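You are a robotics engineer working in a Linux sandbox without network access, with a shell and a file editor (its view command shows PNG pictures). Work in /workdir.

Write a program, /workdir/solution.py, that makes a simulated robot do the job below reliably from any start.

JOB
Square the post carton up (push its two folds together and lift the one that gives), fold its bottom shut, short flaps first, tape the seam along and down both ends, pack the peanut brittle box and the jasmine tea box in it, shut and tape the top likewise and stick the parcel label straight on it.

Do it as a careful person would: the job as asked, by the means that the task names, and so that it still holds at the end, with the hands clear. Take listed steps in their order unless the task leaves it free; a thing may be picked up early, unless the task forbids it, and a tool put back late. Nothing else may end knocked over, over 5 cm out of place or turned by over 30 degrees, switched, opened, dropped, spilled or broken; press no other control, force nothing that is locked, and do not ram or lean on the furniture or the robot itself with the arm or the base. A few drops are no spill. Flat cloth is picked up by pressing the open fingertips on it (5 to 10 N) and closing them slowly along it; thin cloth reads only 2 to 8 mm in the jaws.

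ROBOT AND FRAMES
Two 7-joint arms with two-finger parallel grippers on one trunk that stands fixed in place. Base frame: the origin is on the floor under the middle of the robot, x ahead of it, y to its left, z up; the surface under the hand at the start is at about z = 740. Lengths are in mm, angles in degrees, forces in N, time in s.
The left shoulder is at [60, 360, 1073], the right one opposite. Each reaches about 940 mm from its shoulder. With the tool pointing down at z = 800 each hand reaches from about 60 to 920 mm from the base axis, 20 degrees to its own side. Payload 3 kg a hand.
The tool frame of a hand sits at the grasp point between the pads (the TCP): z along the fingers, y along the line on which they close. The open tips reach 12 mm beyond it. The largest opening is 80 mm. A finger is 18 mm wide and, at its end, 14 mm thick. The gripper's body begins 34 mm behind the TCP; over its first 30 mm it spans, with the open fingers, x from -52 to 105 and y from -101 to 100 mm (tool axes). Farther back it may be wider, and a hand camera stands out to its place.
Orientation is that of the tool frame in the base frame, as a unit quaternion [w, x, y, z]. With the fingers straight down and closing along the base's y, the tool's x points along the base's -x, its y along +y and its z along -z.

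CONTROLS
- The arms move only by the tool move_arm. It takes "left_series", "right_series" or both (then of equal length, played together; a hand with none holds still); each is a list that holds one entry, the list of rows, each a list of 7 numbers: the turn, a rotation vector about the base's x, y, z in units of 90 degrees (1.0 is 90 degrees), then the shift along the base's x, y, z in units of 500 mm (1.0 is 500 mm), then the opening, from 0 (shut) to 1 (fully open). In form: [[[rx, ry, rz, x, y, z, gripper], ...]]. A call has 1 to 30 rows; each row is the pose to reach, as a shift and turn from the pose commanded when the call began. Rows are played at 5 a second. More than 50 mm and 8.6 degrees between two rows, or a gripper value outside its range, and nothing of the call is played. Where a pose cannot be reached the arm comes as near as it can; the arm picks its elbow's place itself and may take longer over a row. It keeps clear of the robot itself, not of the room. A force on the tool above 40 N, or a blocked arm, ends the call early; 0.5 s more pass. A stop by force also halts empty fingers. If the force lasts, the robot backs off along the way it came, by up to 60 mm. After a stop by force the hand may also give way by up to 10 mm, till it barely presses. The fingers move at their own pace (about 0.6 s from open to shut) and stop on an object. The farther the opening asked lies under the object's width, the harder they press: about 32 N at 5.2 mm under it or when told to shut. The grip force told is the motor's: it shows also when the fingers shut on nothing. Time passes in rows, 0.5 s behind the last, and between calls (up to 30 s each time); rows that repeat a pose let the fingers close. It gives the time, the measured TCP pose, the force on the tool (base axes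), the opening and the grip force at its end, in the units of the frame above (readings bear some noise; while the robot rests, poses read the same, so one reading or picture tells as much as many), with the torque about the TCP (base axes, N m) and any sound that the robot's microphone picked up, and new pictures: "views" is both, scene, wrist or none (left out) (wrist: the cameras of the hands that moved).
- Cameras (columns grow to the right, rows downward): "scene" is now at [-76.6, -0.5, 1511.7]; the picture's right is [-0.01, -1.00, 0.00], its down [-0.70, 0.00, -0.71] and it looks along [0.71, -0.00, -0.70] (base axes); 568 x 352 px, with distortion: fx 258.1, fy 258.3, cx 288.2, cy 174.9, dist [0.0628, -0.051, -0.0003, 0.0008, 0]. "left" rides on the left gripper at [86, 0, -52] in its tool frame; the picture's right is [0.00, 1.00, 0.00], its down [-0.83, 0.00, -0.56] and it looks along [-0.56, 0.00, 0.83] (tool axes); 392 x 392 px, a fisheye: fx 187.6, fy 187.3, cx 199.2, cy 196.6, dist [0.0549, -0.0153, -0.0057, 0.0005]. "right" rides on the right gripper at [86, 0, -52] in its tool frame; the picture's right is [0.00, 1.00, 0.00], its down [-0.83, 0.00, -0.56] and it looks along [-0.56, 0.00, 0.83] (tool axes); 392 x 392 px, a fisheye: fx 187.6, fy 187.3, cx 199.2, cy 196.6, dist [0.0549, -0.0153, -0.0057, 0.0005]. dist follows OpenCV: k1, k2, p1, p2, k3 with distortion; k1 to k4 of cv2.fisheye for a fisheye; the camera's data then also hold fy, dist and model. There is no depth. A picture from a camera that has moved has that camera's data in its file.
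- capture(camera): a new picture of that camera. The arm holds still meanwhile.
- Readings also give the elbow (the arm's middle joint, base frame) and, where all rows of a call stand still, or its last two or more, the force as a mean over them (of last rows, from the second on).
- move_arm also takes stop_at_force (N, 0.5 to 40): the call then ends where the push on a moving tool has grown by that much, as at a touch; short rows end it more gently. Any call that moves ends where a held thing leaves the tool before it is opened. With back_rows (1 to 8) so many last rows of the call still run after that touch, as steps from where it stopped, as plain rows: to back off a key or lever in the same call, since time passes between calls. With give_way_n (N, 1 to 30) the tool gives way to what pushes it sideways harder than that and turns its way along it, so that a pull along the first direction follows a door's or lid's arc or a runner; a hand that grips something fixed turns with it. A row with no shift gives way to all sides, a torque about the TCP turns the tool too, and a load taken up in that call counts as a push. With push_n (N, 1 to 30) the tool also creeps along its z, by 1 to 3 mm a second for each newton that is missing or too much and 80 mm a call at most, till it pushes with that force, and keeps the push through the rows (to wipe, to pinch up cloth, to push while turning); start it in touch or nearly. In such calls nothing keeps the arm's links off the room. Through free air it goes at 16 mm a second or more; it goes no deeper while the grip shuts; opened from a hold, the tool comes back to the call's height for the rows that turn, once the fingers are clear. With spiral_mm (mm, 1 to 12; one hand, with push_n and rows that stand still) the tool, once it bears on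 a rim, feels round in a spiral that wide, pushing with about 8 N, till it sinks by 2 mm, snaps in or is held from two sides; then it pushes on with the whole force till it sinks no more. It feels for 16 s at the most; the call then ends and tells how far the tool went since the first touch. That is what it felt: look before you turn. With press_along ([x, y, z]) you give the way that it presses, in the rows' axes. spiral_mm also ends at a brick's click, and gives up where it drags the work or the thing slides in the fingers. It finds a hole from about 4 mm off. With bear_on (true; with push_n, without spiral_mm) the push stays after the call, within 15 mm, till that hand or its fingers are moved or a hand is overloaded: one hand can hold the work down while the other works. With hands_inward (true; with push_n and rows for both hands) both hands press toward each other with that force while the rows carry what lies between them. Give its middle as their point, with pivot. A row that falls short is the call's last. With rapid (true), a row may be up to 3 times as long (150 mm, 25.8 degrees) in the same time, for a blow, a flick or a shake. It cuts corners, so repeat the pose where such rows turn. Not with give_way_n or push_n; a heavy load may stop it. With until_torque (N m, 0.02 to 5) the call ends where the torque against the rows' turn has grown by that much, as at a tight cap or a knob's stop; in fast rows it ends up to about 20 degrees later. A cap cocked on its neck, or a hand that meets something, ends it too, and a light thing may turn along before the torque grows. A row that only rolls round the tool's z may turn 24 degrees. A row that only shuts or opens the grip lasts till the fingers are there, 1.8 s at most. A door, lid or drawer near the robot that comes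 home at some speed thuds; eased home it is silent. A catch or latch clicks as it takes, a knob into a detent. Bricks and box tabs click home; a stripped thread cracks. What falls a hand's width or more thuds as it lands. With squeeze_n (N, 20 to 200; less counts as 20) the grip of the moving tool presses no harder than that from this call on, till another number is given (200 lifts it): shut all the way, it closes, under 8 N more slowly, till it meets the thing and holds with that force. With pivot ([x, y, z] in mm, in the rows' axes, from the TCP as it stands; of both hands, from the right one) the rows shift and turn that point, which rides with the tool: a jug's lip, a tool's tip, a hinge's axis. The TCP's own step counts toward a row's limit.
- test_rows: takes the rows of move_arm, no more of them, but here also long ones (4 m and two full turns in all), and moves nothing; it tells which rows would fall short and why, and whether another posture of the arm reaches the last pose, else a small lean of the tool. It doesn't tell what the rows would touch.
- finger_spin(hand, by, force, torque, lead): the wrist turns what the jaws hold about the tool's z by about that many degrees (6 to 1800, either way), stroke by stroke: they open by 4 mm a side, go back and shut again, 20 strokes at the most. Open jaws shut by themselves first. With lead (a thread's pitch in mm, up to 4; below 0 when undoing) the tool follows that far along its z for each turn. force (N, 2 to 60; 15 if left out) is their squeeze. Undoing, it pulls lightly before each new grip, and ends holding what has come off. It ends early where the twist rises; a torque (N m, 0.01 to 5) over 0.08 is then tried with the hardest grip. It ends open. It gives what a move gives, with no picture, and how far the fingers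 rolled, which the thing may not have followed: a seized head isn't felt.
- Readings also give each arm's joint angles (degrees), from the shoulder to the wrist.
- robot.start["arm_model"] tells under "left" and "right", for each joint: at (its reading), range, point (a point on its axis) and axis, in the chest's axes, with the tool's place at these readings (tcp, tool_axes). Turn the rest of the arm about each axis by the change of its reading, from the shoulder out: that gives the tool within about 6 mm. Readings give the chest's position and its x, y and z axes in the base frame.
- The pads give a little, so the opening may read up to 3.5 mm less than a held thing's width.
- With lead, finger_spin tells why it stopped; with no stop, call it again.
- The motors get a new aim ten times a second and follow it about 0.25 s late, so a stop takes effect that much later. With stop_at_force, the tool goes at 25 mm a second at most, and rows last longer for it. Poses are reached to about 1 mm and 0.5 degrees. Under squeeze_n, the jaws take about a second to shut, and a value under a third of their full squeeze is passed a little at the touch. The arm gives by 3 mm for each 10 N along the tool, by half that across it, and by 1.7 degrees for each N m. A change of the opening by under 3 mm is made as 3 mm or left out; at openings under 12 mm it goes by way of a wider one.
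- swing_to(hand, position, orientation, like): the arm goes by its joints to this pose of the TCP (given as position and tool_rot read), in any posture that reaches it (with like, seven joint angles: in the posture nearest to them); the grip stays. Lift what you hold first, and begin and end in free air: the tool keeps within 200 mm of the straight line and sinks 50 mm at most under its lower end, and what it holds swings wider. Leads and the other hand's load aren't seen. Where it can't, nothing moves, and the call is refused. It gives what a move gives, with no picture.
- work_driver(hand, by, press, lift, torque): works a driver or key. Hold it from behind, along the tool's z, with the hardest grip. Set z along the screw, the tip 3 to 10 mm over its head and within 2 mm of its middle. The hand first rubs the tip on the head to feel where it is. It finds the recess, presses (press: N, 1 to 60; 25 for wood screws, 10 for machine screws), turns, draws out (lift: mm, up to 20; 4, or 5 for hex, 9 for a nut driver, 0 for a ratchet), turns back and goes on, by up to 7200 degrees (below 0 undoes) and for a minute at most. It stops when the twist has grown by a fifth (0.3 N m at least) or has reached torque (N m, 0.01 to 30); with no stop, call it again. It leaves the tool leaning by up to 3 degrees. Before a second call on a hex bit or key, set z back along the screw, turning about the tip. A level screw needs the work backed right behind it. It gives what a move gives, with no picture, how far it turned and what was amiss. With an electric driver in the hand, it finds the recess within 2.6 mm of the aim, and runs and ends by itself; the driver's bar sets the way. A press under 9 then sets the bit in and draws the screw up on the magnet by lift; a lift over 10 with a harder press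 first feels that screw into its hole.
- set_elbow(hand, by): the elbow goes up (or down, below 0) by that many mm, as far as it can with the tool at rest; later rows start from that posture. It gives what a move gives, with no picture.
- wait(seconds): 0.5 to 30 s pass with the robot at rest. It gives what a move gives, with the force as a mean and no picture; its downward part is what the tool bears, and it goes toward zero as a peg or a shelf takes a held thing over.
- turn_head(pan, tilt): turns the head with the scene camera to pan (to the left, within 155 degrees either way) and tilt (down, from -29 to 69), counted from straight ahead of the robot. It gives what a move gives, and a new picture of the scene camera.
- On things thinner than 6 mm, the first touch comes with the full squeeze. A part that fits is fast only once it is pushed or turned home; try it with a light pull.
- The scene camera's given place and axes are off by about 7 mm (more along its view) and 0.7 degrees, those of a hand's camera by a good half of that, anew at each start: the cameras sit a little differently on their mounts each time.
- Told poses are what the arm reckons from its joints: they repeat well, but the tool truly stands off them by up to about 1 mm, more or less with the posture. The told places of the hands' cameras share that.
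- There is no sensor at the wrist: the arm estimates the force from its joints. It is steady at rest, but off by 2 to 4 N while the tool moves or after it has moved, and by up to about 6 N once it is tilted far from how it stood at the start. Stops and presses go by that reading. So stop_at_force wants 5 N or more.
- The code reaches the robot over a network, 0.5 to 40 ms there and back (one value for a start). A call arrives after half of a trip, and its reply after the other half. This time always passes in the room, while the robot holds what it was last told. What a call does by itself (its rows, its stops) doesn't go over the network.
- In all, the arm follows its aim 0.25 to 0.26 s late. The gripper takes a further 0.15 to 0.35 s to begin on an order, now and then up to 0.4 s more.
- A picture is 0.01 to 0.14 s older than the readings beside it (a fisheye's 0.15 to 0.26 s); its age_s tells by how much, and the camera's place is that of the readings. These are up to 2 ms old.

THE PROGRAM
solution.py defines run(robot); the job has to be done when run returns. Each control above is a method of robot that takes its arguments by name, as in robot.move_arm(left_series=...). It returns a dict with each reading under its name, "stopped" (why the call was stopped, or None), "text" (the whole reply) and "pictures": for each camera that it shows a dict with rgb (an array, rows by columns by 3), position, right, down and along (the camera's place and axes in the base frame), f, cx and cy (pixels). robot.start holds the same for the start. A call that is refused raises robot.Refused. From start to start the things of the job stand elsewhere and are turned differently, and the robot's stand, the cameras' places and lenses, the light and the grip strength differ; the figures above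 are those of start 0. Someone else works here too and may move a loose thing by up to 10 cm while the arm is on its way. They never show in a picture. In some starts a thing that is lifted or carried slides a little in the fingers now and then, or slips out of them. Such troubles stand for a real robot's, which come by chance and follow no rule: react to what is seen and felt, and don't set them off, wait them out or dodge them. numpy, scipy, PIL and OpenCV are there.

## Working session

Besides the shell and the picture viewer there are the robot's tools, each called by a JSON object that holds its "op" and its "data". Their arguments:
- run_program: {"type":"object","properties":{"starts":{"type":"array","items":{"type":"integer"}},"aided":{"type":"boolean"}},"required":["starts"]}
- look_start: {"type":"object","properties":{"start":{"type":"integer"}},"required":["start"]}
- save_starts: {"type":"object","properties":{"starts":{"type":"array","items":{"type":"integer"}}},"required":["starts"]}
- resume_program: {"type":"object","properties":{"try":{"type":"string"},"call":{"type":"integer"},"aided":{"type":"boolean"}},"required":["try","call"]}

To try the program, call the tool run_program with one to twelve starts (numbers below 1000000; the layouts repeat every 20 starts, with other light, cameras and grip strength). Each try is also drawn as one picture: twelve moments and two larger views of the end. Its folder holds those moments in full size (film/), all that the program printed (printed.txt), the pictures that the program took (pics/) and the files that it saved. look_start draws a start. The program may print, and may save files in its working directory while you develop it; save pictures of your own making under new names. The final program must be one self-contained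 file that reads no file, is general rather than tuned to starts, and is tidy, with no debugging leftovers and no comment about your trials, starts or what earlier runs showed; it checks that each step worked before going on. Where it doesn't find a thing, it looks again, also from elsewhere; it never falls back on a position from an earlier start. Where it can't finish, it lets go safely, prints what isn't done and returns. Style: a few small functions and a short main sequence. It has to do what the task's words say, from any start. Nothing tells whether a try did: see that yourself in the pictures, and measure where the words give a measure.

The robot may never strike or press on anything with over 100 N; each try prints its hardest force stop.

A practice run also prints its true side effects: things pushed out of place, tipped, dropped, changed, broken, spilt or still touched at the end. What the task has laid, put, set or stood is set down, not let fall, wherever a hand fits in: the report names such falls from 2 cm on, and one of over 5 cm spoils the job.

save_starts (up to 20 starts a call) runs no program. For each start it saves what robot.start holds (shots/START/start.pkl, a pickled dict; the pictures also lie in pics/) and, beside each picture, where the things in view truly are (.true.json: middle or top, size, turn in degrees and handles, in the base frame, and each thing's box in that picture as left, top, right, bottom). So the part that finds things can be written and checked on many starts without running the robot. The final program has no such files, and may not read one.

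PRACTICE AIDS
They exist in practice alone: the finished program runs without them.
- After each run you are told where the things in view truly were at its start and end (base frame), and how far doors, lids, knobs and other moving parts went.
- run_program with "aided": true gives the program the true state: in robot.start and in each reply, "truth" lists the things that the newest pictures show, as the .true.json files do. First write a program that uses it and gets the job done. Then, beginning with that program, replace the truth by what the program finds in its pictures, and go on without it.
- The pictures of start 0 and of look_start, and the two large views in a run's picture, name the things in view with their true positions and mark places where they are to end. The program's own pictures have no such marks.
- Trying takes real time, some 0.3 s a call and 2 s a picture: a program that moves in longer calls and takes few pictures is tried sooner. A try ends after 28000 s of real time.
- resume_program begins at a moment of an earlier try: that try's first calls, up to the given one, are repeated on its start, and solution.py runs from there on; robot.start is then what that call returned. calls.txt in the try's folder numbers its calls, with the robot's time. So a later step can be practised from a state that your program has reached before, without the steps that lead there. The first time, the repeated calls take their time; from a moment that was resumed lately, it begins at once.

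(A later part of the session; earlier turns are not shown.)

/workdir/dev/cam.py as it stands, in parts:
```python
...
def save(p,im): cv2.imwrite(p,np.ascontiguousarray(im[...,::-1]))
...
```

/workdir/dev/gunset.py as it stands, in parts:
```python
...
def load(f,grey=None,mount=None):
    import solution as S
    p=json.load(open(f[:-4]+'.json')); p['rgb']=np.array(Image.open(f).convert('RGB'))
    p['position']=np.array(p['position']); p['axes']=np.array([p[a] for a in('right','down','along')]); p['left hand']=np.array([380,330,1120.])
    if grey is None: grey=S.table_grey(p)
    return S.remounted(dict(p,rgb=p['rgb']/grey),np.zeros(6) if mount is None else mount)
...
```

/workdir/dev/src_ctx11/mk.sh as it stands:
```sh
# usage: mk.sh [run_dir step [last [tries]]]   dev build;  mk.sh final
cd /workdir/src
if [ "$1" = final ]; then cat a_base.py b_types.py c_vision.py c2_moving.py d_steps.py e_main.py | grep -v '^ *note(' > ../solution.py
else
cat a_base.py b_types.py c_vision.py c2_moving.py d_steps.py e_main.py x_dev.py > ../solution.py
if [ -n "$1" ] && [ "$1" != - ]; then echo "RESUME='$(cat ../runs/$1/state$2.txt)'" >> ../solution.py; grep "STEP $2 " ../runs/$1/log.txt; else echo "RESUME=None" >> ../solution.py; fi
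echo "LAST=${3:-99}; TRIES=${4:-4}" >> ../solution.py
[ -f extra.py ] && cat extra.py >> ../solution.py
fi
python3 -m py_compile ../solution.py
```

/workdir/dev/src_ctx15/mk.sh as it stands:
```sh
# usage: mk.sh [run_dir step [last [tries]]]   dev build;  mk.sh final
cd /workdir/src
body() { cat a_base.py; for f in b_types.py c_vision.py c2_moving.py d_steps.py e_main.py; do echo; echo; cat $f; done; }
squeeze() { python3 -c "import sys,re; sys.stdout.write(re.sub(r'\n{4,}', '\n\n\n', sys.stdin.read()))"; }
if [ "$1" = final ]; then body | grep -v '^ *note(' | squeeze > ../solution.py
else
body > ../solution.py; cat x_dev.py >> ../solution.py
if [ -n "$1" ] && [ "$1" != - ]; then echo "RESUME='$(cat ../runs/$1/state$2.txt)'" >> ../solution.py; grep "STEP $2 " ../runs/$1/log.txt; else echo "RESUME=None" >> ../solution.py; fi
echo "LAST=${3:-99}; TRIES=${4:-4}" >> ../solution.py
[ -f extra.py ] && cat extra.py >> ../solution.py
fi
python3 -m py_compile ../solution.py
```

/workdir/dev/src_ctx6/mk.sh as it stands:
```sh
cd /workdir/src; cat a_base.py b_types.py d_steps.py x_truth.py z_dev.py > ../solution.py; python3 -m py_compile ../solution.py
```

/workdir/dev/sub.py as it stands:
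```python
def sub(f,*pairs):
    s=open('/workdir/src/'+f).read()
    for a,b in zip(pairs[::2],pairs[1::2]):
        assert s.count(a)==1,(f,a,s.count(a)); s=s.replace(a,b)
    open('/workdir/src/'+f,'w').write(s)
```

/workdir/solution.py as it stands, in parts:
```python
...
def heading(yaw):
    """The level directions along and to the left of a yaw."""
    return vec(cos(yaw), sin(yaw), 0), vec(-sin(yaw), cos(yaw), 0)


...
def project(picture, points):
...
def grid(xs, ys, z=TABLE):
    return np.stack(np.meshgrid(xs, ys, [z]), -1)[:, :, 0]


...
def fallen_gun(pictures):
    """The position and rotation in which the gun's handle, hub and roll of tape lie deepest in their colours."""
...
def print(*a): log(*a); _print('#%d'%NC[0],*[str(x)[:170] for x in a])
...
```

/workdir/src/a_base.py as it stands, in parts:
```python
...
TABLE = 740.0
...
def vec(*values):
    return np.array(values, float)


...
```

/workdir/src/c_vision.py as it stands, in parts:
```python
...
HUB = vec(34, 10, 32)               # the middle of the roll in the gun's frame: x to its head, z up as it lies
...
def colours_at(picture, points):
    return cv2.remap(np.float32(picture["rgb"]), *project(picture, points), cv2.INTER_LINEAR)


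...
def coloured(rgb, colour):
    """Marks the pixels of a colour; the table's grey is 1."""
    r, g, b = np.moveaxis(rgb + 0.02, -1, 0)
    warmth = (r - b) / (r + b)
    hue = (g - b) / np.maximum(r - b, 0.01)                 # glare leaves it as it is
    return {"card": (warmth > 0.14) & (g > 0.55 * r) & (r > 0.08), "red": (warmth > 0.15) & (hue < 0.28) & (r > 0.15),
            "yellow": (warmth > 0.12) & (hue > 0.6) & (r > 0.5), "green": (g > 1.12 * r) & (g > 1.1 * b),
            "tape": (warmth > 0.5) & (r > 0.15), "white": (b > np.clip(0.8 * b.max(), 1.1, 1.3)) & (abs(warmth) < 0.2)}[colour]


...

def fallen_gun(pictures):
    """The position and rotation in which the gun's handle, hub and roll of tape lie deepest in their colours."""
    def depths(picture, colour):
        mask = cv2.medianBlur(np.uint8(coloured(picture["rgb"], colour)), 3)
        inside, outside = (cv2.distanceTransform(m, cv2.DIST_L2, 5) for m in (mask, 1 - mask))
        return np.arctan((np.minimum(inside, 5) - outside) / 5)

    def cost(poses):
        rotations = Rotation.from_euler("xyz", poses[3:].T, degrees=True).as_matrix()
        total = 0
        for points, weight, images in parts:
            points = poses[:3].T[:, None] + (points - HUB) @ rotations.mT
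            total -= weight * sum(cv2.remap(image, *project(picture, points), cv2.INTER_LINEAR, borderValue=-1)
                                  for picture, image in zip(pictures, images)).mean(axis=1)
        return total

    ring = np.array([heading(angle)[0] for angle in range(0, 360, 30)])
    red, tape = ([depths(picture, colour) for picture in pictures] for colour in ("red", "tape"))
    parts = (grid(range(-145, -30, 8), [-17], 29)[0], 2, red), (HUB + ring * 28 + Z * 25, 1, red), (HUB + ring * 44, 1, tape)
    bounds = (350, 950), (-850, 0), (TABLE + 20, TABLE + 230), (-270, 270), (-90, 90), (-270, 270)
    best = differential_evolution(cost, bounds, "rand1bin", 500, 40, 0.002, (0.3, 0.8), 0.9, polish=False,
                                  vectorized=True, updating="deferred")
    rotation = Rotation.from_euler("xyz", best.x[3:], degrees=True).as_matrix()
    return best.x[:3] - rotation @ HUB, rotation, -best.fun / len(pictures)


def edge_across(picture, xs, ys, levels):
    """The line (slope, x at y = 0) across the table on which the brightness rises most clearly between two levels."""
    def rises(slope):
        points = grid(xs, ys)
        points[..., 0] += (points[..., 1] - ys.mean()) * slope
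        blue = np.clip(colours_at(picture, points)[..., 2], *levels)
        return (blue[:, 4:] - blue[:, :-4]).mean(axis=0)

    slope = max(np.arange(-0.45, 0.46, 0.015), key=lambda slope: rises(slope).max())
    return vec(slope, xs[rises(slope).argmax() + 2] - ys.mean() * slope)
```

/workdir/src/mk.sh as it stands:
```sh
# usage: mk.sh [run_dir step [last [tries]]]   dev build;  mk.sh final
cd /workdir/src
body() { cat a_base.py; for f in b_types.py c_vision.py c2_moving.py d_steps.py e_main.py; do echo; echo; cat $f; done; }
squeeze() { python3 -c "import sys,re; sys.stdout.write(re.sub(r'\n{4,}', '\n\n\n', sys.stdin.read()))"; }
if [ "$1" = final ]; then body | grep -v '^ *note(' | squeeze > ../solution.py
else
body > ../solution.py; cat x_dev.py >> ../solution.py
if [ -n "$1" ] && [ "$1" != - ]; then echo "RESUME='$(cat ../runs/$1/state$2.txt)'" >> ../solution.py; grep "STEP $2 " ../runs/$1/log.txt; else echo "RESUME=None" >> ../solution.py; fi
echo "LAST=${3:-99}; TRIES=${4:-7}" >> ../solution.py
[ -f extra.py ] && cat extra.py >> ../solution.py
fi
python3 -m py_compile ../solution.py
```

```bash
cd /workdir/src; sh mk.sh; cd /workdir; cat > dev/fg.py <<'EOF'
import sys,pickle,time,numpy as np,cv2
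sys.path.insert(0,'/workdir')
import solution as S
from PIL import Image
rows=[]
for d in sys.argv[1:]:
    P,t=pickle.load(open(d+'/views.pkl','rb'))
    print(t)
    for i in range(3):
        t0=time.time(); p,R,s=S.fallen_gun(P); print(p,R[:,0].round(2).tolist(),R[:,2].round(2).tolist(),round(s,2),round(time.time()-t0,1))
    ims=[]
    for pic in P:
        o=np.uint8(np.clip(pic['rgb']*110,0,255)).copy()
        ring=np.array([S.heading(a)[0] for a in range(0,360,30)])
        for pts,c in ((S.grid(range(-145,-30,8),[-17],29)[0],(0,255,255)),(S.HUB+ring*28+S.Z*25,(0,255,0)),(S.HUB+ring*44,(0,0,255))):
            u,v=S.project(pic,p+pts@R.T)
            for a,b in zip(u,v): cv2.circle(o,(int(a),int(b)),1,c,-1)
        ims.append(o)
    rows.append(np.hstack(ims))
Image.fromarray(np.vstack(rows)).save('/tmp/m.png')
EOF
python3 dev/fg.py runs/134_start239 runs/135_start249
```

```text
{'name': 'red tape gun', 'centre': [566.0, -416.0, 769.0], 'size': [307.0, 125.0, 58.0], 'yaw': -155.0, 'tilt': 0, 'foot_top_z': [740.0, 798.0], 'handles': [[644.0, -361.0, 769.0]], 'call': 395}Traceback (most recent call last):
  File "/workdir/dev/fg.py", line 10, in <module>
    t0=time.time(); p,R,s=S.fallen_gun(P); print(p,R[:,0].round(2).tolist(),R[:,2].round(2).tolist(),round(s,2),round(time.time()-t0,1))
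                          ~~~~~~~~~~~~^^^
  File "/workdir/solution.py", line 558, in fallen_gun
    best = differential_evolution(cost, bounds, "rand1bin", 500, 40, 0.002, (0.3, 0.8), 0.9, polish=False,
                                  vectorized=True, updating="deferred")
    return fun(*args, **kwargs)
    with DifferentialEvolutionSolver(func, bounds, args=args,
         ~~~~~~~~~~~~~~~~~~~~~~~~~~~^^^^^^^^^^^^^^^^^^^^^^^^^
                                     strategy=strategy,
                                     ^^^^^^^^^^^^^^^^^^
    ...<11 lines>...
                                     integrality=integrality,
                                     ^^^^^^^^^^^^^^^^^^^^^^^^
                                     vectorized=vectorized) as solver:
                                     ^^^^^^^^^^^^^^^^^^^^^^
    raise ValueError("Please select a valid mutation strategy")
ValueError: Please select a valid mutation strategy
```

View /tmp/m.png

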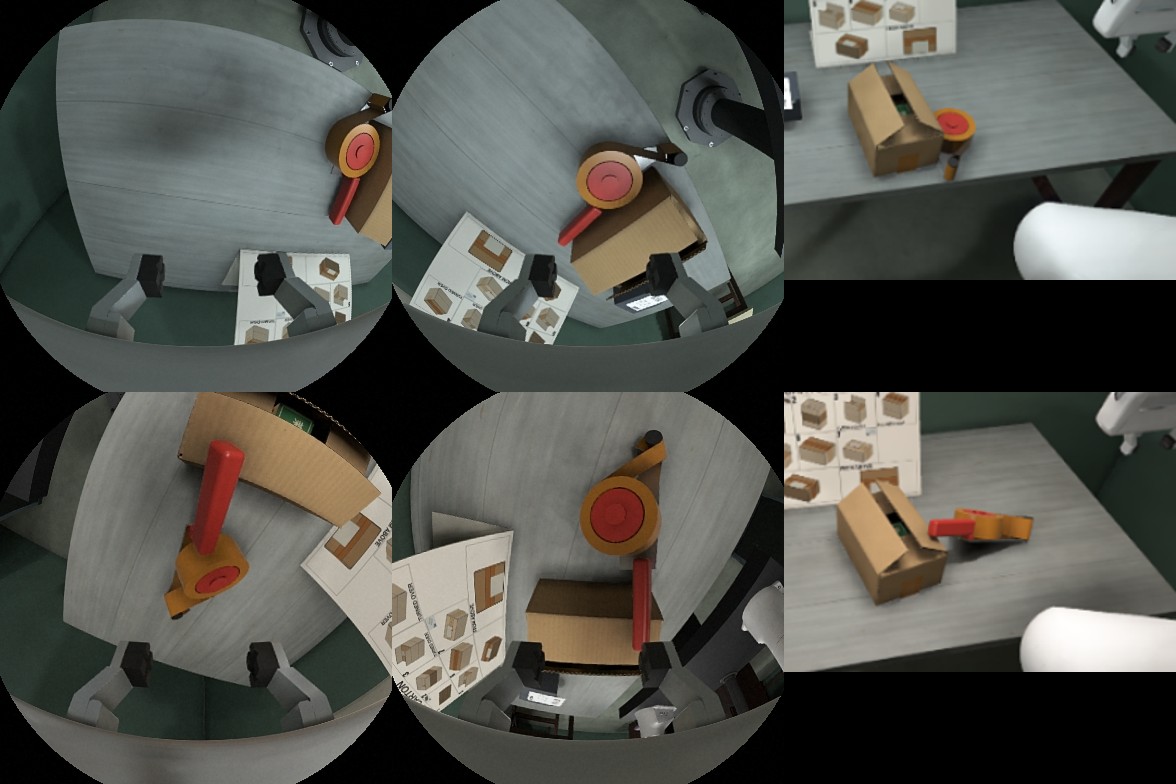

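```bash
cd /workdir/dev; python3 - <<'EOF'
from sub import sub
sub('c_vision.py','''    best = differential_evolution(cost, bounds, "rand1bin", 500, 40, 0.002, (0.3, 0.8), 0.9, polish=False,
                                  vectorized=True, updating="deferred")''','''    best = differential_evolution(cost, bounds, (), "rand1bin", maxiter=500, popsize=40, tol=0.002, mutation=(0.3, 0.8),
                                  recombination=0.9, polish=False, vectorized=True, updating="deferred")''')
EOF
cd ../src; sh mk.sh; cd ..; python3 dev/fg.py runs/134_start239 runs/135_start249
```

```text
{'name': 'red tape gun', 'centre': [566.0, -416.0, 769.0], 'size': [307.0, 125.0, 58.0], 'yaw': -155.0, 'tilt': 0, 'foot_top_z': [740.0, 798.0], 'handles': [[644.0, -361.0, 769.0]], 'call': 395}
[ 543.6 -379.   761. ] [-0.93, -0.36, 0.1] [0.37, -0.83, 0.41] 1.38 0.9
[ 545.  -378.5  760.2] [-0.93, -0.36, 0.09] [0.36, -0.83, 0.43] 1.38 0.9
[ 545.  -378.6  760. ] [-0.93, -0.36, 0.09] [0.36, -0.83, 0.43] 1.38 0.7
{'name': 'red tape gun', 'centre': [537.0, -416.0, 807.0], 'size': [307.0, 125.0, 58.0], 'yaw': -63.0, 'tilt': 33, 'foot_top_z': [697.0, 917.0], 'handles': [[486.0, -350.0, 852.0]], 'call': 385}
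[ 514.2 -417.6  786.9] [0.37, -0.81, -0.45] [0.73, -0.05, 0.68] 2.9 0.6
[ 514.3 -419.2  787.1] [0.37, -0.81, -0.46] [0.74, -0.03, 0.67] 2.9 0.5
[ 514.1 -418.9  786.5] [0.37, -0.82, -0.44] [0.73, -0.04, 0.68] 2.9 0.6
```

View /tmp/m.png

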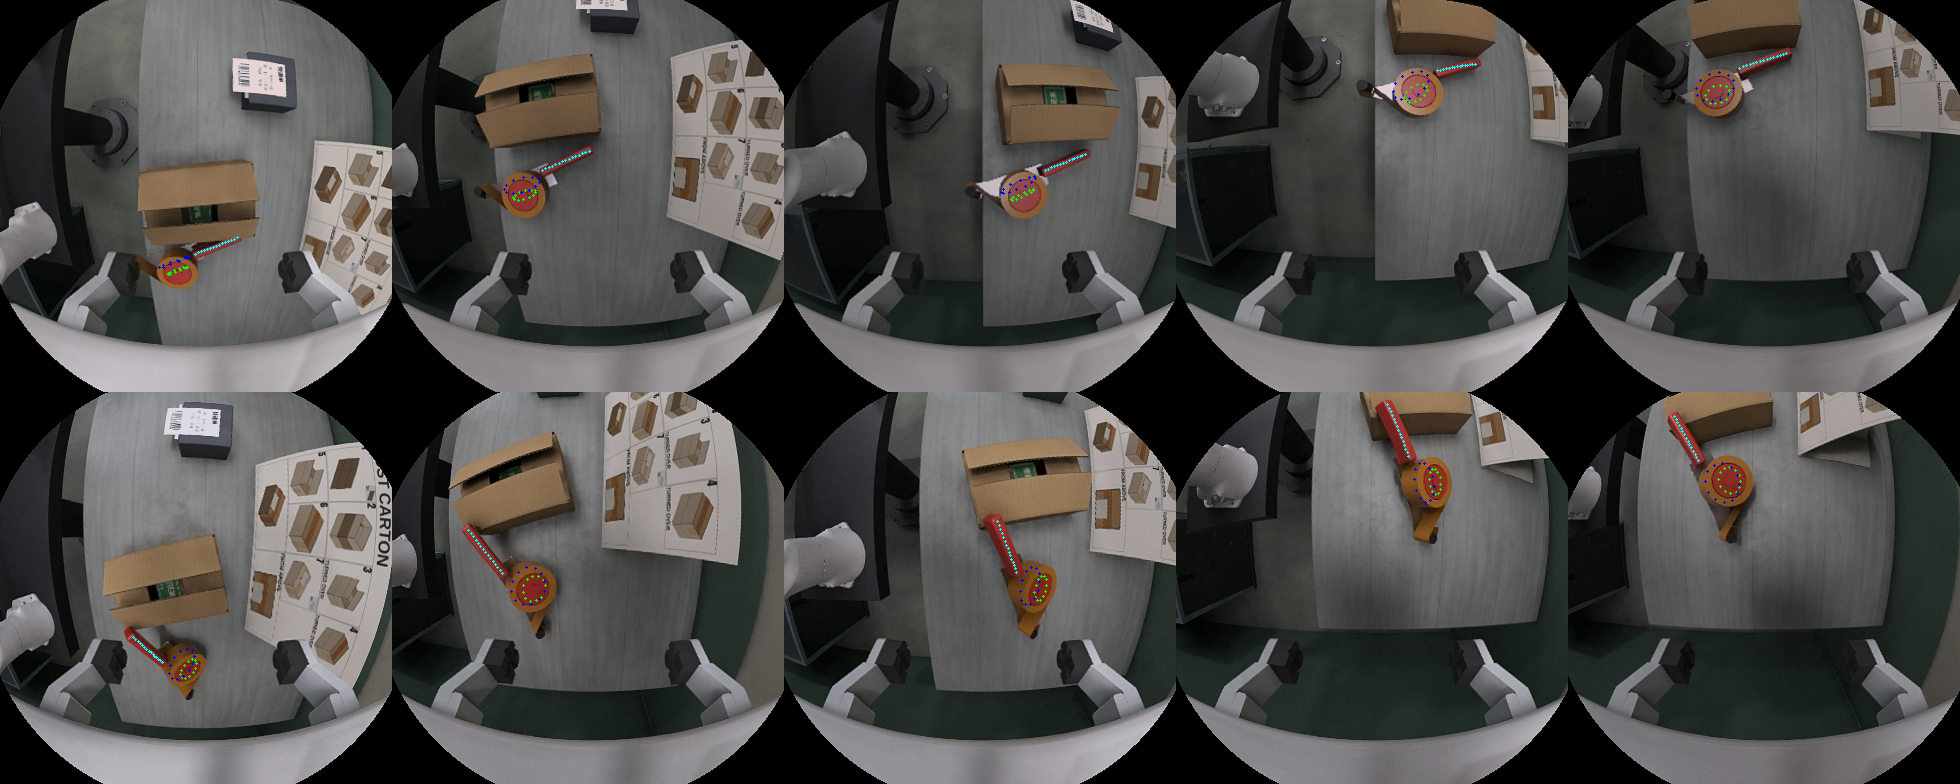

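```bash
cd /workdir/dev; python3 - <<'EOF'
s=open('/workdir/src/c_vision.py').read()
a=s.index('def fallen_gun'); b=s.index('def edge_across')
s=s[:a]+'''def fallen_gun(pictures):
    """The position and rotation in which the gun's parts lie deepest in their colours, and how well they do."""
    def depths(mask):
        inside, outside = (cv2.distanceTransform(cv2.medianBlur(np.uint8(m), 3), cv2.DIST_L2, 5) for m in (mask, ~mask))
        return np.arctan((np.minimum(inside, 2.5) - outside) / 2.5)

    def cost(poses):
        middles, rotations = poses[:3].T, Rotation.from_euler("xyz", poses[3:].T, degrees=True).as_matrix()
        total = 0
        for picture, red, tape, warm in views:
            def mean(image, points):
                pixels = project(picture, middles[:, None] + points @ rotations.mT)
                return cv2.remap(image, *pixels, cv2.INTER_LINEAR, borderValue=-1).mean(axis=1)

            facing = np.sum((picture["position"] - middles) * rotations[..., 2], axis=1) > 60
            hub, rim = mean(red, ring * 32 + Z * 25), mean(tape, ring * 44 + Z * 25)
            total -= 2 * mean(red, handle) + mean(warm, ring * 44) - mean(warm, ring * 64).clip(0) + facing * (hub + rim)
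        return total / len(views)

    ring = np.array([heading(angle)[0] for angle in range(0, 360, 20)])
    handle = grid(range(-147, -30, 8), [-17], 29)[0] - HUB
    masks = [(coloured(picture["rgb"], "red"), coloured(picture["rgb"], "warm")) for picture in pictures]
    views = [(picture, depths(red), depths(warm & ~red), depths(warm)) for picture, (red, warm) in zip(pictures, masks)]
    bounds = (350, 950), (-850, 0), (TABLE + 20, TABLE + 230), (-270, 270), (-90, 90), (-270, 270)
    best = differential_evolution(cost, bounds, (), "rand1bin", maxiter=600, popsize=60, tol=0.002, mutation=(0.3, 0.8),
                                  recombination=0.9, polish=False, vectorized=True, updating="deferred")
    rotation = Rotation.from_euler("xyz", best.x[3:], degrees=True).as_matrix()
    return best.x[:3] - rotation @ HUB, rotation, -best.fun


'''+s[b:]
s=s.replace('''"tape": (warmth > 0.5) & (r > 0.15), "white": (b > np.clip(0.8 * b.max(), 1.1, 1.3)) & (abs(warmth) < 0.2)}[colour]''','''"warm": (warmth > 0.15) & (r > 0.1),
            "white": (b > np.clip(0.8 * b.max(), 1.1, 1.3)) & (abs(warmth) < 0.2)}[colour]''')
open('/workdir/src/c_vision.py','w').write(s)
EOF
sed -i 's/range(3)/range(6)/' fg.py; cd ../src; sh mk.sh; cd ..; python3 dev/fg.py runs/134_start239 runs/135_start249; grep -n "" runs/125_start209/printed.txt | head; tail -3 runs/125_start209/calls.txt
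```

```text
{'name': 'red tape gun', 'centre': [566.0, -416.0, 769.0], 'size': [307.0, 125.0, 58.0], 'yaw': -155.0, 'tilt': 0, 'foot_top_z': [740.0, 798.0], 'handles': [[644.0, -361.0, 769.0]], 'call': 395}
[ 568.2 -414.3  740.1] [-0.91, -0.4, -0.11] [-0.1, -0.03, 0.99] 3.8 3.7
[ 567.5 -416.1  739.2] [-0.92, -0.39, -0.09] [-0.1, 0.0, 1.0] 3.8 2.7
[ 576.2 -386.6  882.3] [-0.04, 0.44, 0.9] [-0.97, 0.21, -0.15] 1.52 2.9
[ 567.7 -414.5  739.9] [-0.91, -0.4, -0.1] [-0.1, -0.03, 0.99] 3.8 2.5
[ 576.2 -386.7  882.4] [-0.04, 0.43, 0.9] [-0.97, 0.21, -0.15] 1.52 3.5
[ 568.1 -415.7  740.3] [-0.91, -0.4, -0.1] [-0.11, -0.0, 0.99] 3.8 2.8
{'name': 'red tape gun', 'centre': [537.0, -416.0, 807.0], 'size': [307.0, 125.0, 58.0], 'yaw': -63.0, 'tilt': 33, 'foot_top_z': [697.0, 917.0], 'handles': [[486.0, -350.0, 852.0]], 'call': 385}
[ 519.3 -411.9  781.6] [0.41, -0.78, -0.46] [0.55, -0.19, 0.81] 3.57 4.2
[ 519.  -412.7  781.9] [0.42, -0.78, -0.45] [0.55, -0.18, 0.82] 3.57 6.0
[ 527.9 -445.7  846. ] [0.64, -0.74, -0.22] [0.24, 0.46, -0.85] 2.18 6.0
[ 480.1 -260.5  855.9] [-0.41, 0.9, 0.16] [-0.87, -0.34, -0.35] 1.86 5.7
[ 520.  -410.6  781.1] [0.4, -0.79, -0.46] [0.54, -0.2, 0.82] 3.57 4.8
[ 519.5 -411.6  781.3] [0.4, -0.79, -0.46] [0.55, -0.19, 0.82] 3.57 6.2
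1:Backing off: stopped in row 23 (right hand): the held thing left the tool; the commanded pose is now the measured one
2:Backing off: the tape gun is not to be seen
3:Backing off: the tape gun is not to be seen
4:Backing off: the tape gun is not to be seen
5:Not done: shut and tape the top; put the gun back; take the label; stick it on; press it down; clear the hands
519 974.8 s swing_to
520 974.8 s capture
521 976.5 s wait
```

```bash
cd /workdir/dev; python3 - <<'EOF'
s=open('/workdir/src/c_vision.py').read()
a=s.index('def fallen_gun'); b=s.index('def edge_across')
s=s[:a]+'''def fallen_gun(pictures):
    """The position and rotation in which the gun's parts lie deepest in their colours, and how well they do.
    First the handle is placed, then the gun is turned about it. A guess is the handle's middle, roll, pitch and yaw."""
    def depths(mask):
        inside, outside = (cv2.distanceTransform(cv2.medianBlur(np.uint8(m), 3), cv2.DIST_L2, 5) for m in (mask, ~mask))
        return np.arctan((np.minimum(inside, 4) - outside) / 4)

    def poses(guesses):
        rotations = Rotation.from_euler("xyz", guesses[:, 3:], degrees=True).as_matrix()
        return guesses[:, :3] - rotations @ handle.mean(axis=0), rotations

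    def score(guesses, parts):
        (positions, rotations), total = poses(guesses), 0
        for picture, images in views:
            hub_seen = np.sum((picture["position"] - positions) * rotations[..., 2], axis=1) > 90
            for points, colour, weight in parts:
                pixels = project(picture, positions[:, None] + points @ rotations.mT)
                depth = cv2.remap(images[colour], *pixels, cv2.INTER_LINEAR, borderValue=-1).mean(axis=1)
                total += weight * depth * (hub_seen if points[0, 2] > HUB[2] else 1)
        return total / len(views)

    masks = [(coloured(picture["rgb"], "red"), coloured(picture["rgb"], "warm")) for picture in pictures]
    views = [(picture, {"red": depths(red), "tape": depths(warm & ~red), "any": depths(warm), "none": depths(~warm)})
             for picture, (red, warm) in zip(pictures, masks)]
    handle, ring = grid(range(-149, -28, 8), [-17], 29)[0], np.array([heading(a)[0] for a in range(0, 360, 20)])
    parts = [(handle, "red", 2), (HUB + ring * 44, "any", 1), (HUB + ring * 68, "none", 0.5),
             (HUB + ring * 31 + Z * 25, "red", 1), (HUB + ring * 44 + Z * 25, "tape", 1)]
    bounds = (350, 950), (-850, 0), (TABLE, TABLE + 250), (0, 0), (-90, 90), (-120, 120)
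    *middle, _, pitch, yaw = differential_evolution(lambda guesses: -score(guesses.T, parts[:1]), bounds, (), "rand1bin",
                                                    popsize=80, tol=0.002, polish=False, vectorized=True,
                                                    updating="deferred").x
    guesses = np.array([(*middle, roll, *way) for roll in range(0, 360, 5) for way in ((pitch, yaw), (-pitch, yaw + 180))])
    scores = score(guesses, parts)
    return *(values[scores.argmax()] for values in poses(guesses)), scores.max()


'''+s[b:]
open('/workdir/src/c_vision.py','w').write(s)
EOF
cd ../src; sh mk.sh; cd ..; python3 dev/fg.py runs/134_start239 runs/135_start249; grep -n "left the tool" runs/125_start209/*.txt | head -3; sed -n 440,521p runs/125_start209/calls.txt | tr '\n' ';'
```

```text
{'name': 'red tape gun', 'centre': [566.0, -416.0, 769.0], 'size': [307.0, 125.0, 58.0], 'yaw': -155.0, 'tilt': 0, 'foot_top_z': [740.0, 798.0], 'handles': [[644.0, -361.0, 769.0]], 'call': 395}
[ 491.6 -444.1  698.1] [-0.09, -0.19, -0.98] [0.98, 0.13, -0.12] 1.64 0.7
[ 491.4 -444.5  697.6] [-0.09, -0.18, -0.98] [0.98, 0.15, -0.12] 1.53 0.7
[ 492.3 -442.8  696.1] [-0.08, -0.19, -0.98] [0.99, 0.09, -0.1] 1.64 0.7
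[ 492.3 -443.   697. ] [-0.09, -0.18, -0.98] [0.98, 0.13, -0.11] 1.64 0.7
[ 491.5 -441.5  698. ] [-0.13, -0.18, -0.98] [0.99, 0.06, -0.14] 1.64 0.7
[ 493.  -442.4  696.3] [-0.09, -0.19, -0.98] [0.99, 0.08, -0.11] 1.64 0.7
{'name': 'red tape gun', 'centre': [537.0, -416.0, 807.0], 'size': [307.0, 125.0, 58.0], 'yaw': -63.0, 'tilt': 33, 'foot_top_z': [697.0, 917.0], 'handles': [[486.0, -350.0, 852.0]], 'call': 385}
[ 507.  -409.4  771.6] [0.3, -0.81, -0.51] [0.62, -0.24, 0.74] 2.63 1.1
[ 511.3 -408.2  772.9] [0.31, -0.8, -0.51] [0.56, -0.28, 0.78] 2.74 1.2
[ 507.1 -410.2  772.5] [0.3, -0.81, -0.5] [0.62, -0.23, 0.75] 2.63 1.2
[ 511.9 -414.7  778.7] [0.35, -0.83, -0.43] [0.61, -0.15, 0.78] 3.04 1.1
[ 506.9 -409.6  771.9] [0.28, -0.81, -0.52] [0.62, -0.26, 0.74] 2.58 1.0
[ 507.  -409.6  771.9] [0.29, -0.81, -0.51] [0.62, -0.25, 0.74] 2.6 1.4
runs/125_start209/printed.txt:1:Backing off: stopped in row 23 (right hand): the held thing left the tool; the commanded pose is now the measured one
440 890.4 s swing_to;441 891.7 s move_arm;442 893.4 s move_arm;443 897.2 s swing_to;444 898.9 s move_arm;445 898.9 s capture;446 900.3 s move_arm;447 901.6 s swing_to;448 901.6 s capture;449 903.7 s move_arm;450 903.7 s capture;451 904.9 s move_arm;452 906.2 s swing_to;453 906.3 s capture;454 909.4 s move_arm;455 909.4 s capture;456 910.6 s move_arm;457 912.1 s swing_to;458 912.2 s capture;459 914.5 s move_arm;460 914.5 s capture;461 915.7 s move_arm;462 917.4 s swing_to;463 917.4 s capture;464 919.5 s move_arm;465 919.5 s capture;466 920.8 s move_arm;467 922.0 s swing_to;468 922.0 s capture;469 923.7 s wait;470 925.4 s move_arm;471 925.5 s capture;472 926.7 s move_arm;473 928.7 s swing_to;474 928.8 s capture;475 930.8 s move_arm;476 930.8 s capture;477 932.1 s move_arm;478 933.4 s swing_to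;479 933.4 s capture;480 936.5 s move_arm;481 936.5 s capture;482 937.7 s move_arm;483 939.3 s swing_to;484 939.3 s capture;485 941.6 s move_arm;486 941.7 s capture;487 942.9 s move_arm;488 944.5 s swing_to;489 944.6 s capture;490 946.7 s move_arm;491 946.7 s capture;492 947.9 s move_arm;493 949.1 s swing_to;494 949.1 s capture;495 950.8 s wait;496 952.6 s move_arm;497 952.6 s capture;498 953.8 s move_arm;499 955.1 s swing_to;500 955.2 s capture;501 957.1 s move_arm;502 957.1 s capture;503 958.3 s move_arm;504 959.8 s swing_to;505 959.8 s capture;506 962.1 s move_arm;507 962.1 s capture;508 963.4 s move_arm;509 964.9 s swing_to;510 965.0 s capture;511 967.3 s move_arm;512 967.3 s capture;513 968.5 s move_arm;514 970.1 s swing_to;515 970.2 s capture;516 972.3 s move_arm;517 972.3 s capture;518 973.6 s move_arm;519 974.8 s swing_to;520 974.8 s capture;521 976.5 s wait;
```

```bash
cd /workdir/dev; python3 - <<'EOF'
s=open('/workdir/src/c_vision.py').read()
a=s.index('def fallen_gun'); b=s.index('def edge_across')
s=s[:a]+'''def fallen_gun(pictures):
    """The position and rotation in which the gun's parts lie deepest in their colours, and how well they do.
    First the handle is placed, then the gun is turned about it. A guess is the handle's middle, roll, pitch and yaw."""
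    def depths(picture):
        red, warm = coloured(picture["rgb"], "red"), coloured(picture["rgb"], "warm")
        for mask in red, warm & ~red, warm:
            inside, outside = (cv2.distanceTransform(np.uint8(m), cv2.DIST_L2, 5) for m in (mask, ~mask))
            yield np.arctan((np.minimum(inside, 4) - outside) / 4)

    def poses(guesses):
        rotations = Rotation.from_euler("xyz", guesses[:, 3:], degrees=True).as_matrix()
        return guesses[:, :3] - rotations @ handle.mean(axis=0), rotations

    def score(guesses, whole):
        def depth(image, points):
            pixels = project(picture, positions[:, None] + points @ rotations.mT)
            return cv2.remap(image, *pixels, cv2.INTER_LINEAR, borderValue=-1)

        (positions, rotations), total = poses(guesses), 0
        for picture, (red, tape, warm) in views:
            total += 2 * depth(red, handle).mean(axis=1) - 3 * depth(red, sleeve).clip(0).mean(axis=1)
            if whole:
                hub_seen = np.sum((picture["position"] - positions) * rotations[..., 2], axis=1) > 90
                face = depth(red, HUB + ring * 31 + Z * 25) + depth(tape, HUB + ring * 44 + Z * 25)
                roll = depth(warm, HUB + ring * 44) - depth(warm, HUB + ring * 64).clip(0)
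                total += (roll + face * hub_seen[:, None]).mean(axis=1)
        return total / len(views)

    def best(bounds, whole):
        return differential_evolution(lambda guesses: -score(guesses.T, whole), bounds, (), "rand1bin", popsize=60,
                                      tol=0.002, polish=False, vectorized=True, updating="deferred")

    views = [(picture, list(depths(picture))) for picture in pictures]
    handle, ring = grid(range(-149, -28, 8), [-17], 29)[0], np.array([heading(a)[0] for a in range(0, 360, 20)])
    sleeve = handle[7] + np.roll(ring, 1, axis=1) * 30
    *middle, _, pitch, yaw = best([(350, 950), (-850, 0), (TABLE, TABLE + 250), (0, 0), (-90, 90), (-120, 120)], False).x
    slack = vec(25, 25, 25, 270, 15, 15)
    found = min((best(np.c_[guess - slack, guess + slack], True)
                 for guess in (vec(*middle, 0, pitch, yaw), vec(*middle, 0, -pitch, yaw + 180))), key=lambda r: r.fun)
    (position,), (rotation,) = poses(found.x[None])
    return position, rotation, -found.fun


'''+s[b:]
open('/workdir/src/c_vision.py','w').write(s)
EOF
cd ../src; sh mk.sh; cd ..; python3 dev/fg.py runs/134_start239 runs/135_start249
```

```text
{'name': 'red tape gun', 'centre': [566.0, -416.0, 769.0], 'size': [307.0, 125.0, 58.0], 'yaw': -155.0, 'tilt': 0, 'foot_top_z': [740.0, 798.0], 'handles': [[644.0, -361.0, 769.0]], 'call': 395}
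[ 565.2 -414.5  742.5] [-0.92, -0.39, -0.06] [-0.05, -0.04, 1.0] 2.83 6.8
[ 565.7 -416.   743.1] [-0.91, -0.41, -0.06] [-0.07, -0.0, 1.0] 2.83 7.6
[ 566.  -415.3  742.4] [-0.91, -0.4, -0.07] [-0.07, -0.01, 1.0] 2.83 7.0
[ 565.9 -415.7  743. ] [-0.91, -0.4, -0.06] [-0.07, -0.0, 1.0] 2.83 7.2
[ 566.  -415.5  743. ] [-0.91, -0.4, -0.07] [-0.07, -0.0, 1.0] 2.83 7.3
[ 566.  -416.2  742.8] [-0.91, -0.41, -0.06] [-0.08, 0.01, 1.0] 2.83 6.7
{'name': 'red tape gun', 'centre': [537.0, -416.0, 807.0], 'size': [307.0, 125.0, 58.0], 'yaw': -63.0, 'tilt': 33, 'foot_top_z': [697.0, 917.0], 'handles': [[486.0, -350.0, 852.0]], 'call': 385}
[ 521.1 -411.2  778.5] [0.42, -0.8, -0.44] [0.5, -0.2, 0.84] 2.5 7.2
[ 521.1 -411.8  779.5] [0.41, -0.8, -0.43] [0.51, -0.19, 0.84] 2.5 7.8
[ 521.2 -411.3  779.1] [0.42, -0.8, -0.43] [0.51, -0.19, 0.84] 2.5 7.2
[ 521.4 -411.9  778.9] [0.42, -0.8, -0.43] [0.5, -0.19, 0.84] 2.5 7.1
[ 521.2 -411.6  778.9] [0.42, -0.8, -0.43] [0.5, -0.19, 0.84] 2.5 6.7
[ 521.2 -411.3  778.9] [0.42, -0.8, -0.43] [0.5, -0.19, 0.84] 2.5 6.5
```

```bash
cd /workdir; cat > /tmp/gp.py <<'EOF'
import glob,sys,pickle,base64,numpy as np
sys.path.insert(0,'/workdir'); import solution as S
seen={}
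for d in sorted(glob.glob('runs/1[23][0-9]_start*')):
    n=int(d.split('start')[1])%20
    try: st=pickle.loads(base64.b64decode(open(d+'/state5.txt').read()))[1]
    except Exception: continue
    h=st['gun_home'] or st['things']['tape gun']
    seen[n]=(h[0][:2].round(),round(h[1]),st['places']['bottom'][0][:2],st['places']['top'][0][:2],np.polyval(st['front'],-560).round(),np.polyval(st['leaflet'],[-420,-120]).round())
for n in sorted(seen): print(n,*seen[n])
P,t=pickle.load(open('runs/134_start239/views.pkl','rb'))
import cv2
from PIL import Image
im=S.colours_at(P[4],S.grid(np.arange(300,1200,3),np.arange(-100,-1100,-3)))
im2=S.colours_at(P[1],S.grid(np.arange(300,1200,3),np.arange(400,-600,-3)))
Image.fromarray(np.uint8(np.clip(np.hstack([im,im2])*120,0,255))).save('/tmp/m.png')
EOF
python3 /tmp/gp.py; grep -n "set_down" src/d_steps.py
```

```text
0 [ 717. -523.] 5 [ 595. -240.] [ 595. -240.] 449.0 [808. 867.]
1 [ 643. -653.] -7 [ 575. -230.] [ 555. -210.] 343.0 [693. 797.]
2 [ 603. -638.] 10 [ 595. -240.] [ 595. -240.] 395.0 [857. 853.]
3 [ 640. -575.] 0 [ 595. -240.] [ 595. -240.] 391.0 [863. 859.]
4 [ 539. -517.] 21 [ 595. -240.] [ 595. -240.] 343.0 [828. 810.]
5 [ 703. -573.] 6 [ 595. -240.] [ 595. -240.] 446.0 [907. 893.]
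6 [ 700. -675.] 29 [ 595. -240.] [ 595. -240.] 439.0 [925. 911.]
7 [ 708. -451.] 6 [ 595. -240.] [ 595. -240.] 442.0 [919. 892.]
8 [ 729. -556.] -3 [ 595. -240.] [ 595. -240.] 391.0 [857. 871.]
9 [ 499. -437.] -7 [ 565. -240.] [ 535. -220.] 292.0 [724. 728.]
10 [ 614. -559.] 0 [ 595. -240.] [ 595. -240.] 395.0 [869. 828.]
11 [ 703. -605.] -5 [ 615. -240.] [ 615. -240.] 500.0 [985. 940.]
12 [ 684. -542.] 22 [ 595. -240.] [ 595. -240.] 442.0 [913. 886.]
13 [ 615. -663.] 27 [ 595. -240.] [ 595. -240.] 388.0 [850. 841.]
14 [ 601. -685.] 10 [ 595. -240.] [ 595. -240.] 395.0 [851. 847.]
15 [ 632. -637.] 4 [ 595. -240.] [ 595. -240.] 449.0 [927. 873.]
16 [ 703. -586.] 9 [ 605. -240.] [ 605. -240.] 493.0 [950. 946.]
17 [ 728. -694.] 12 [ 595. -240.] [ 595. -240.] 456.0 [802. 806.]
18 [ 529. -520.] 4 [ 595. -240.] [ 595. -240.] 340.0 [816. 816.]
19 [ 651. -637.] 10 [ 595. -240.] [ 595. -240.] 439.0 [899. 895.]
284:    set_down(arms, "right", gun_grasp(place))
549:        set_down(arms, "left", release)
```

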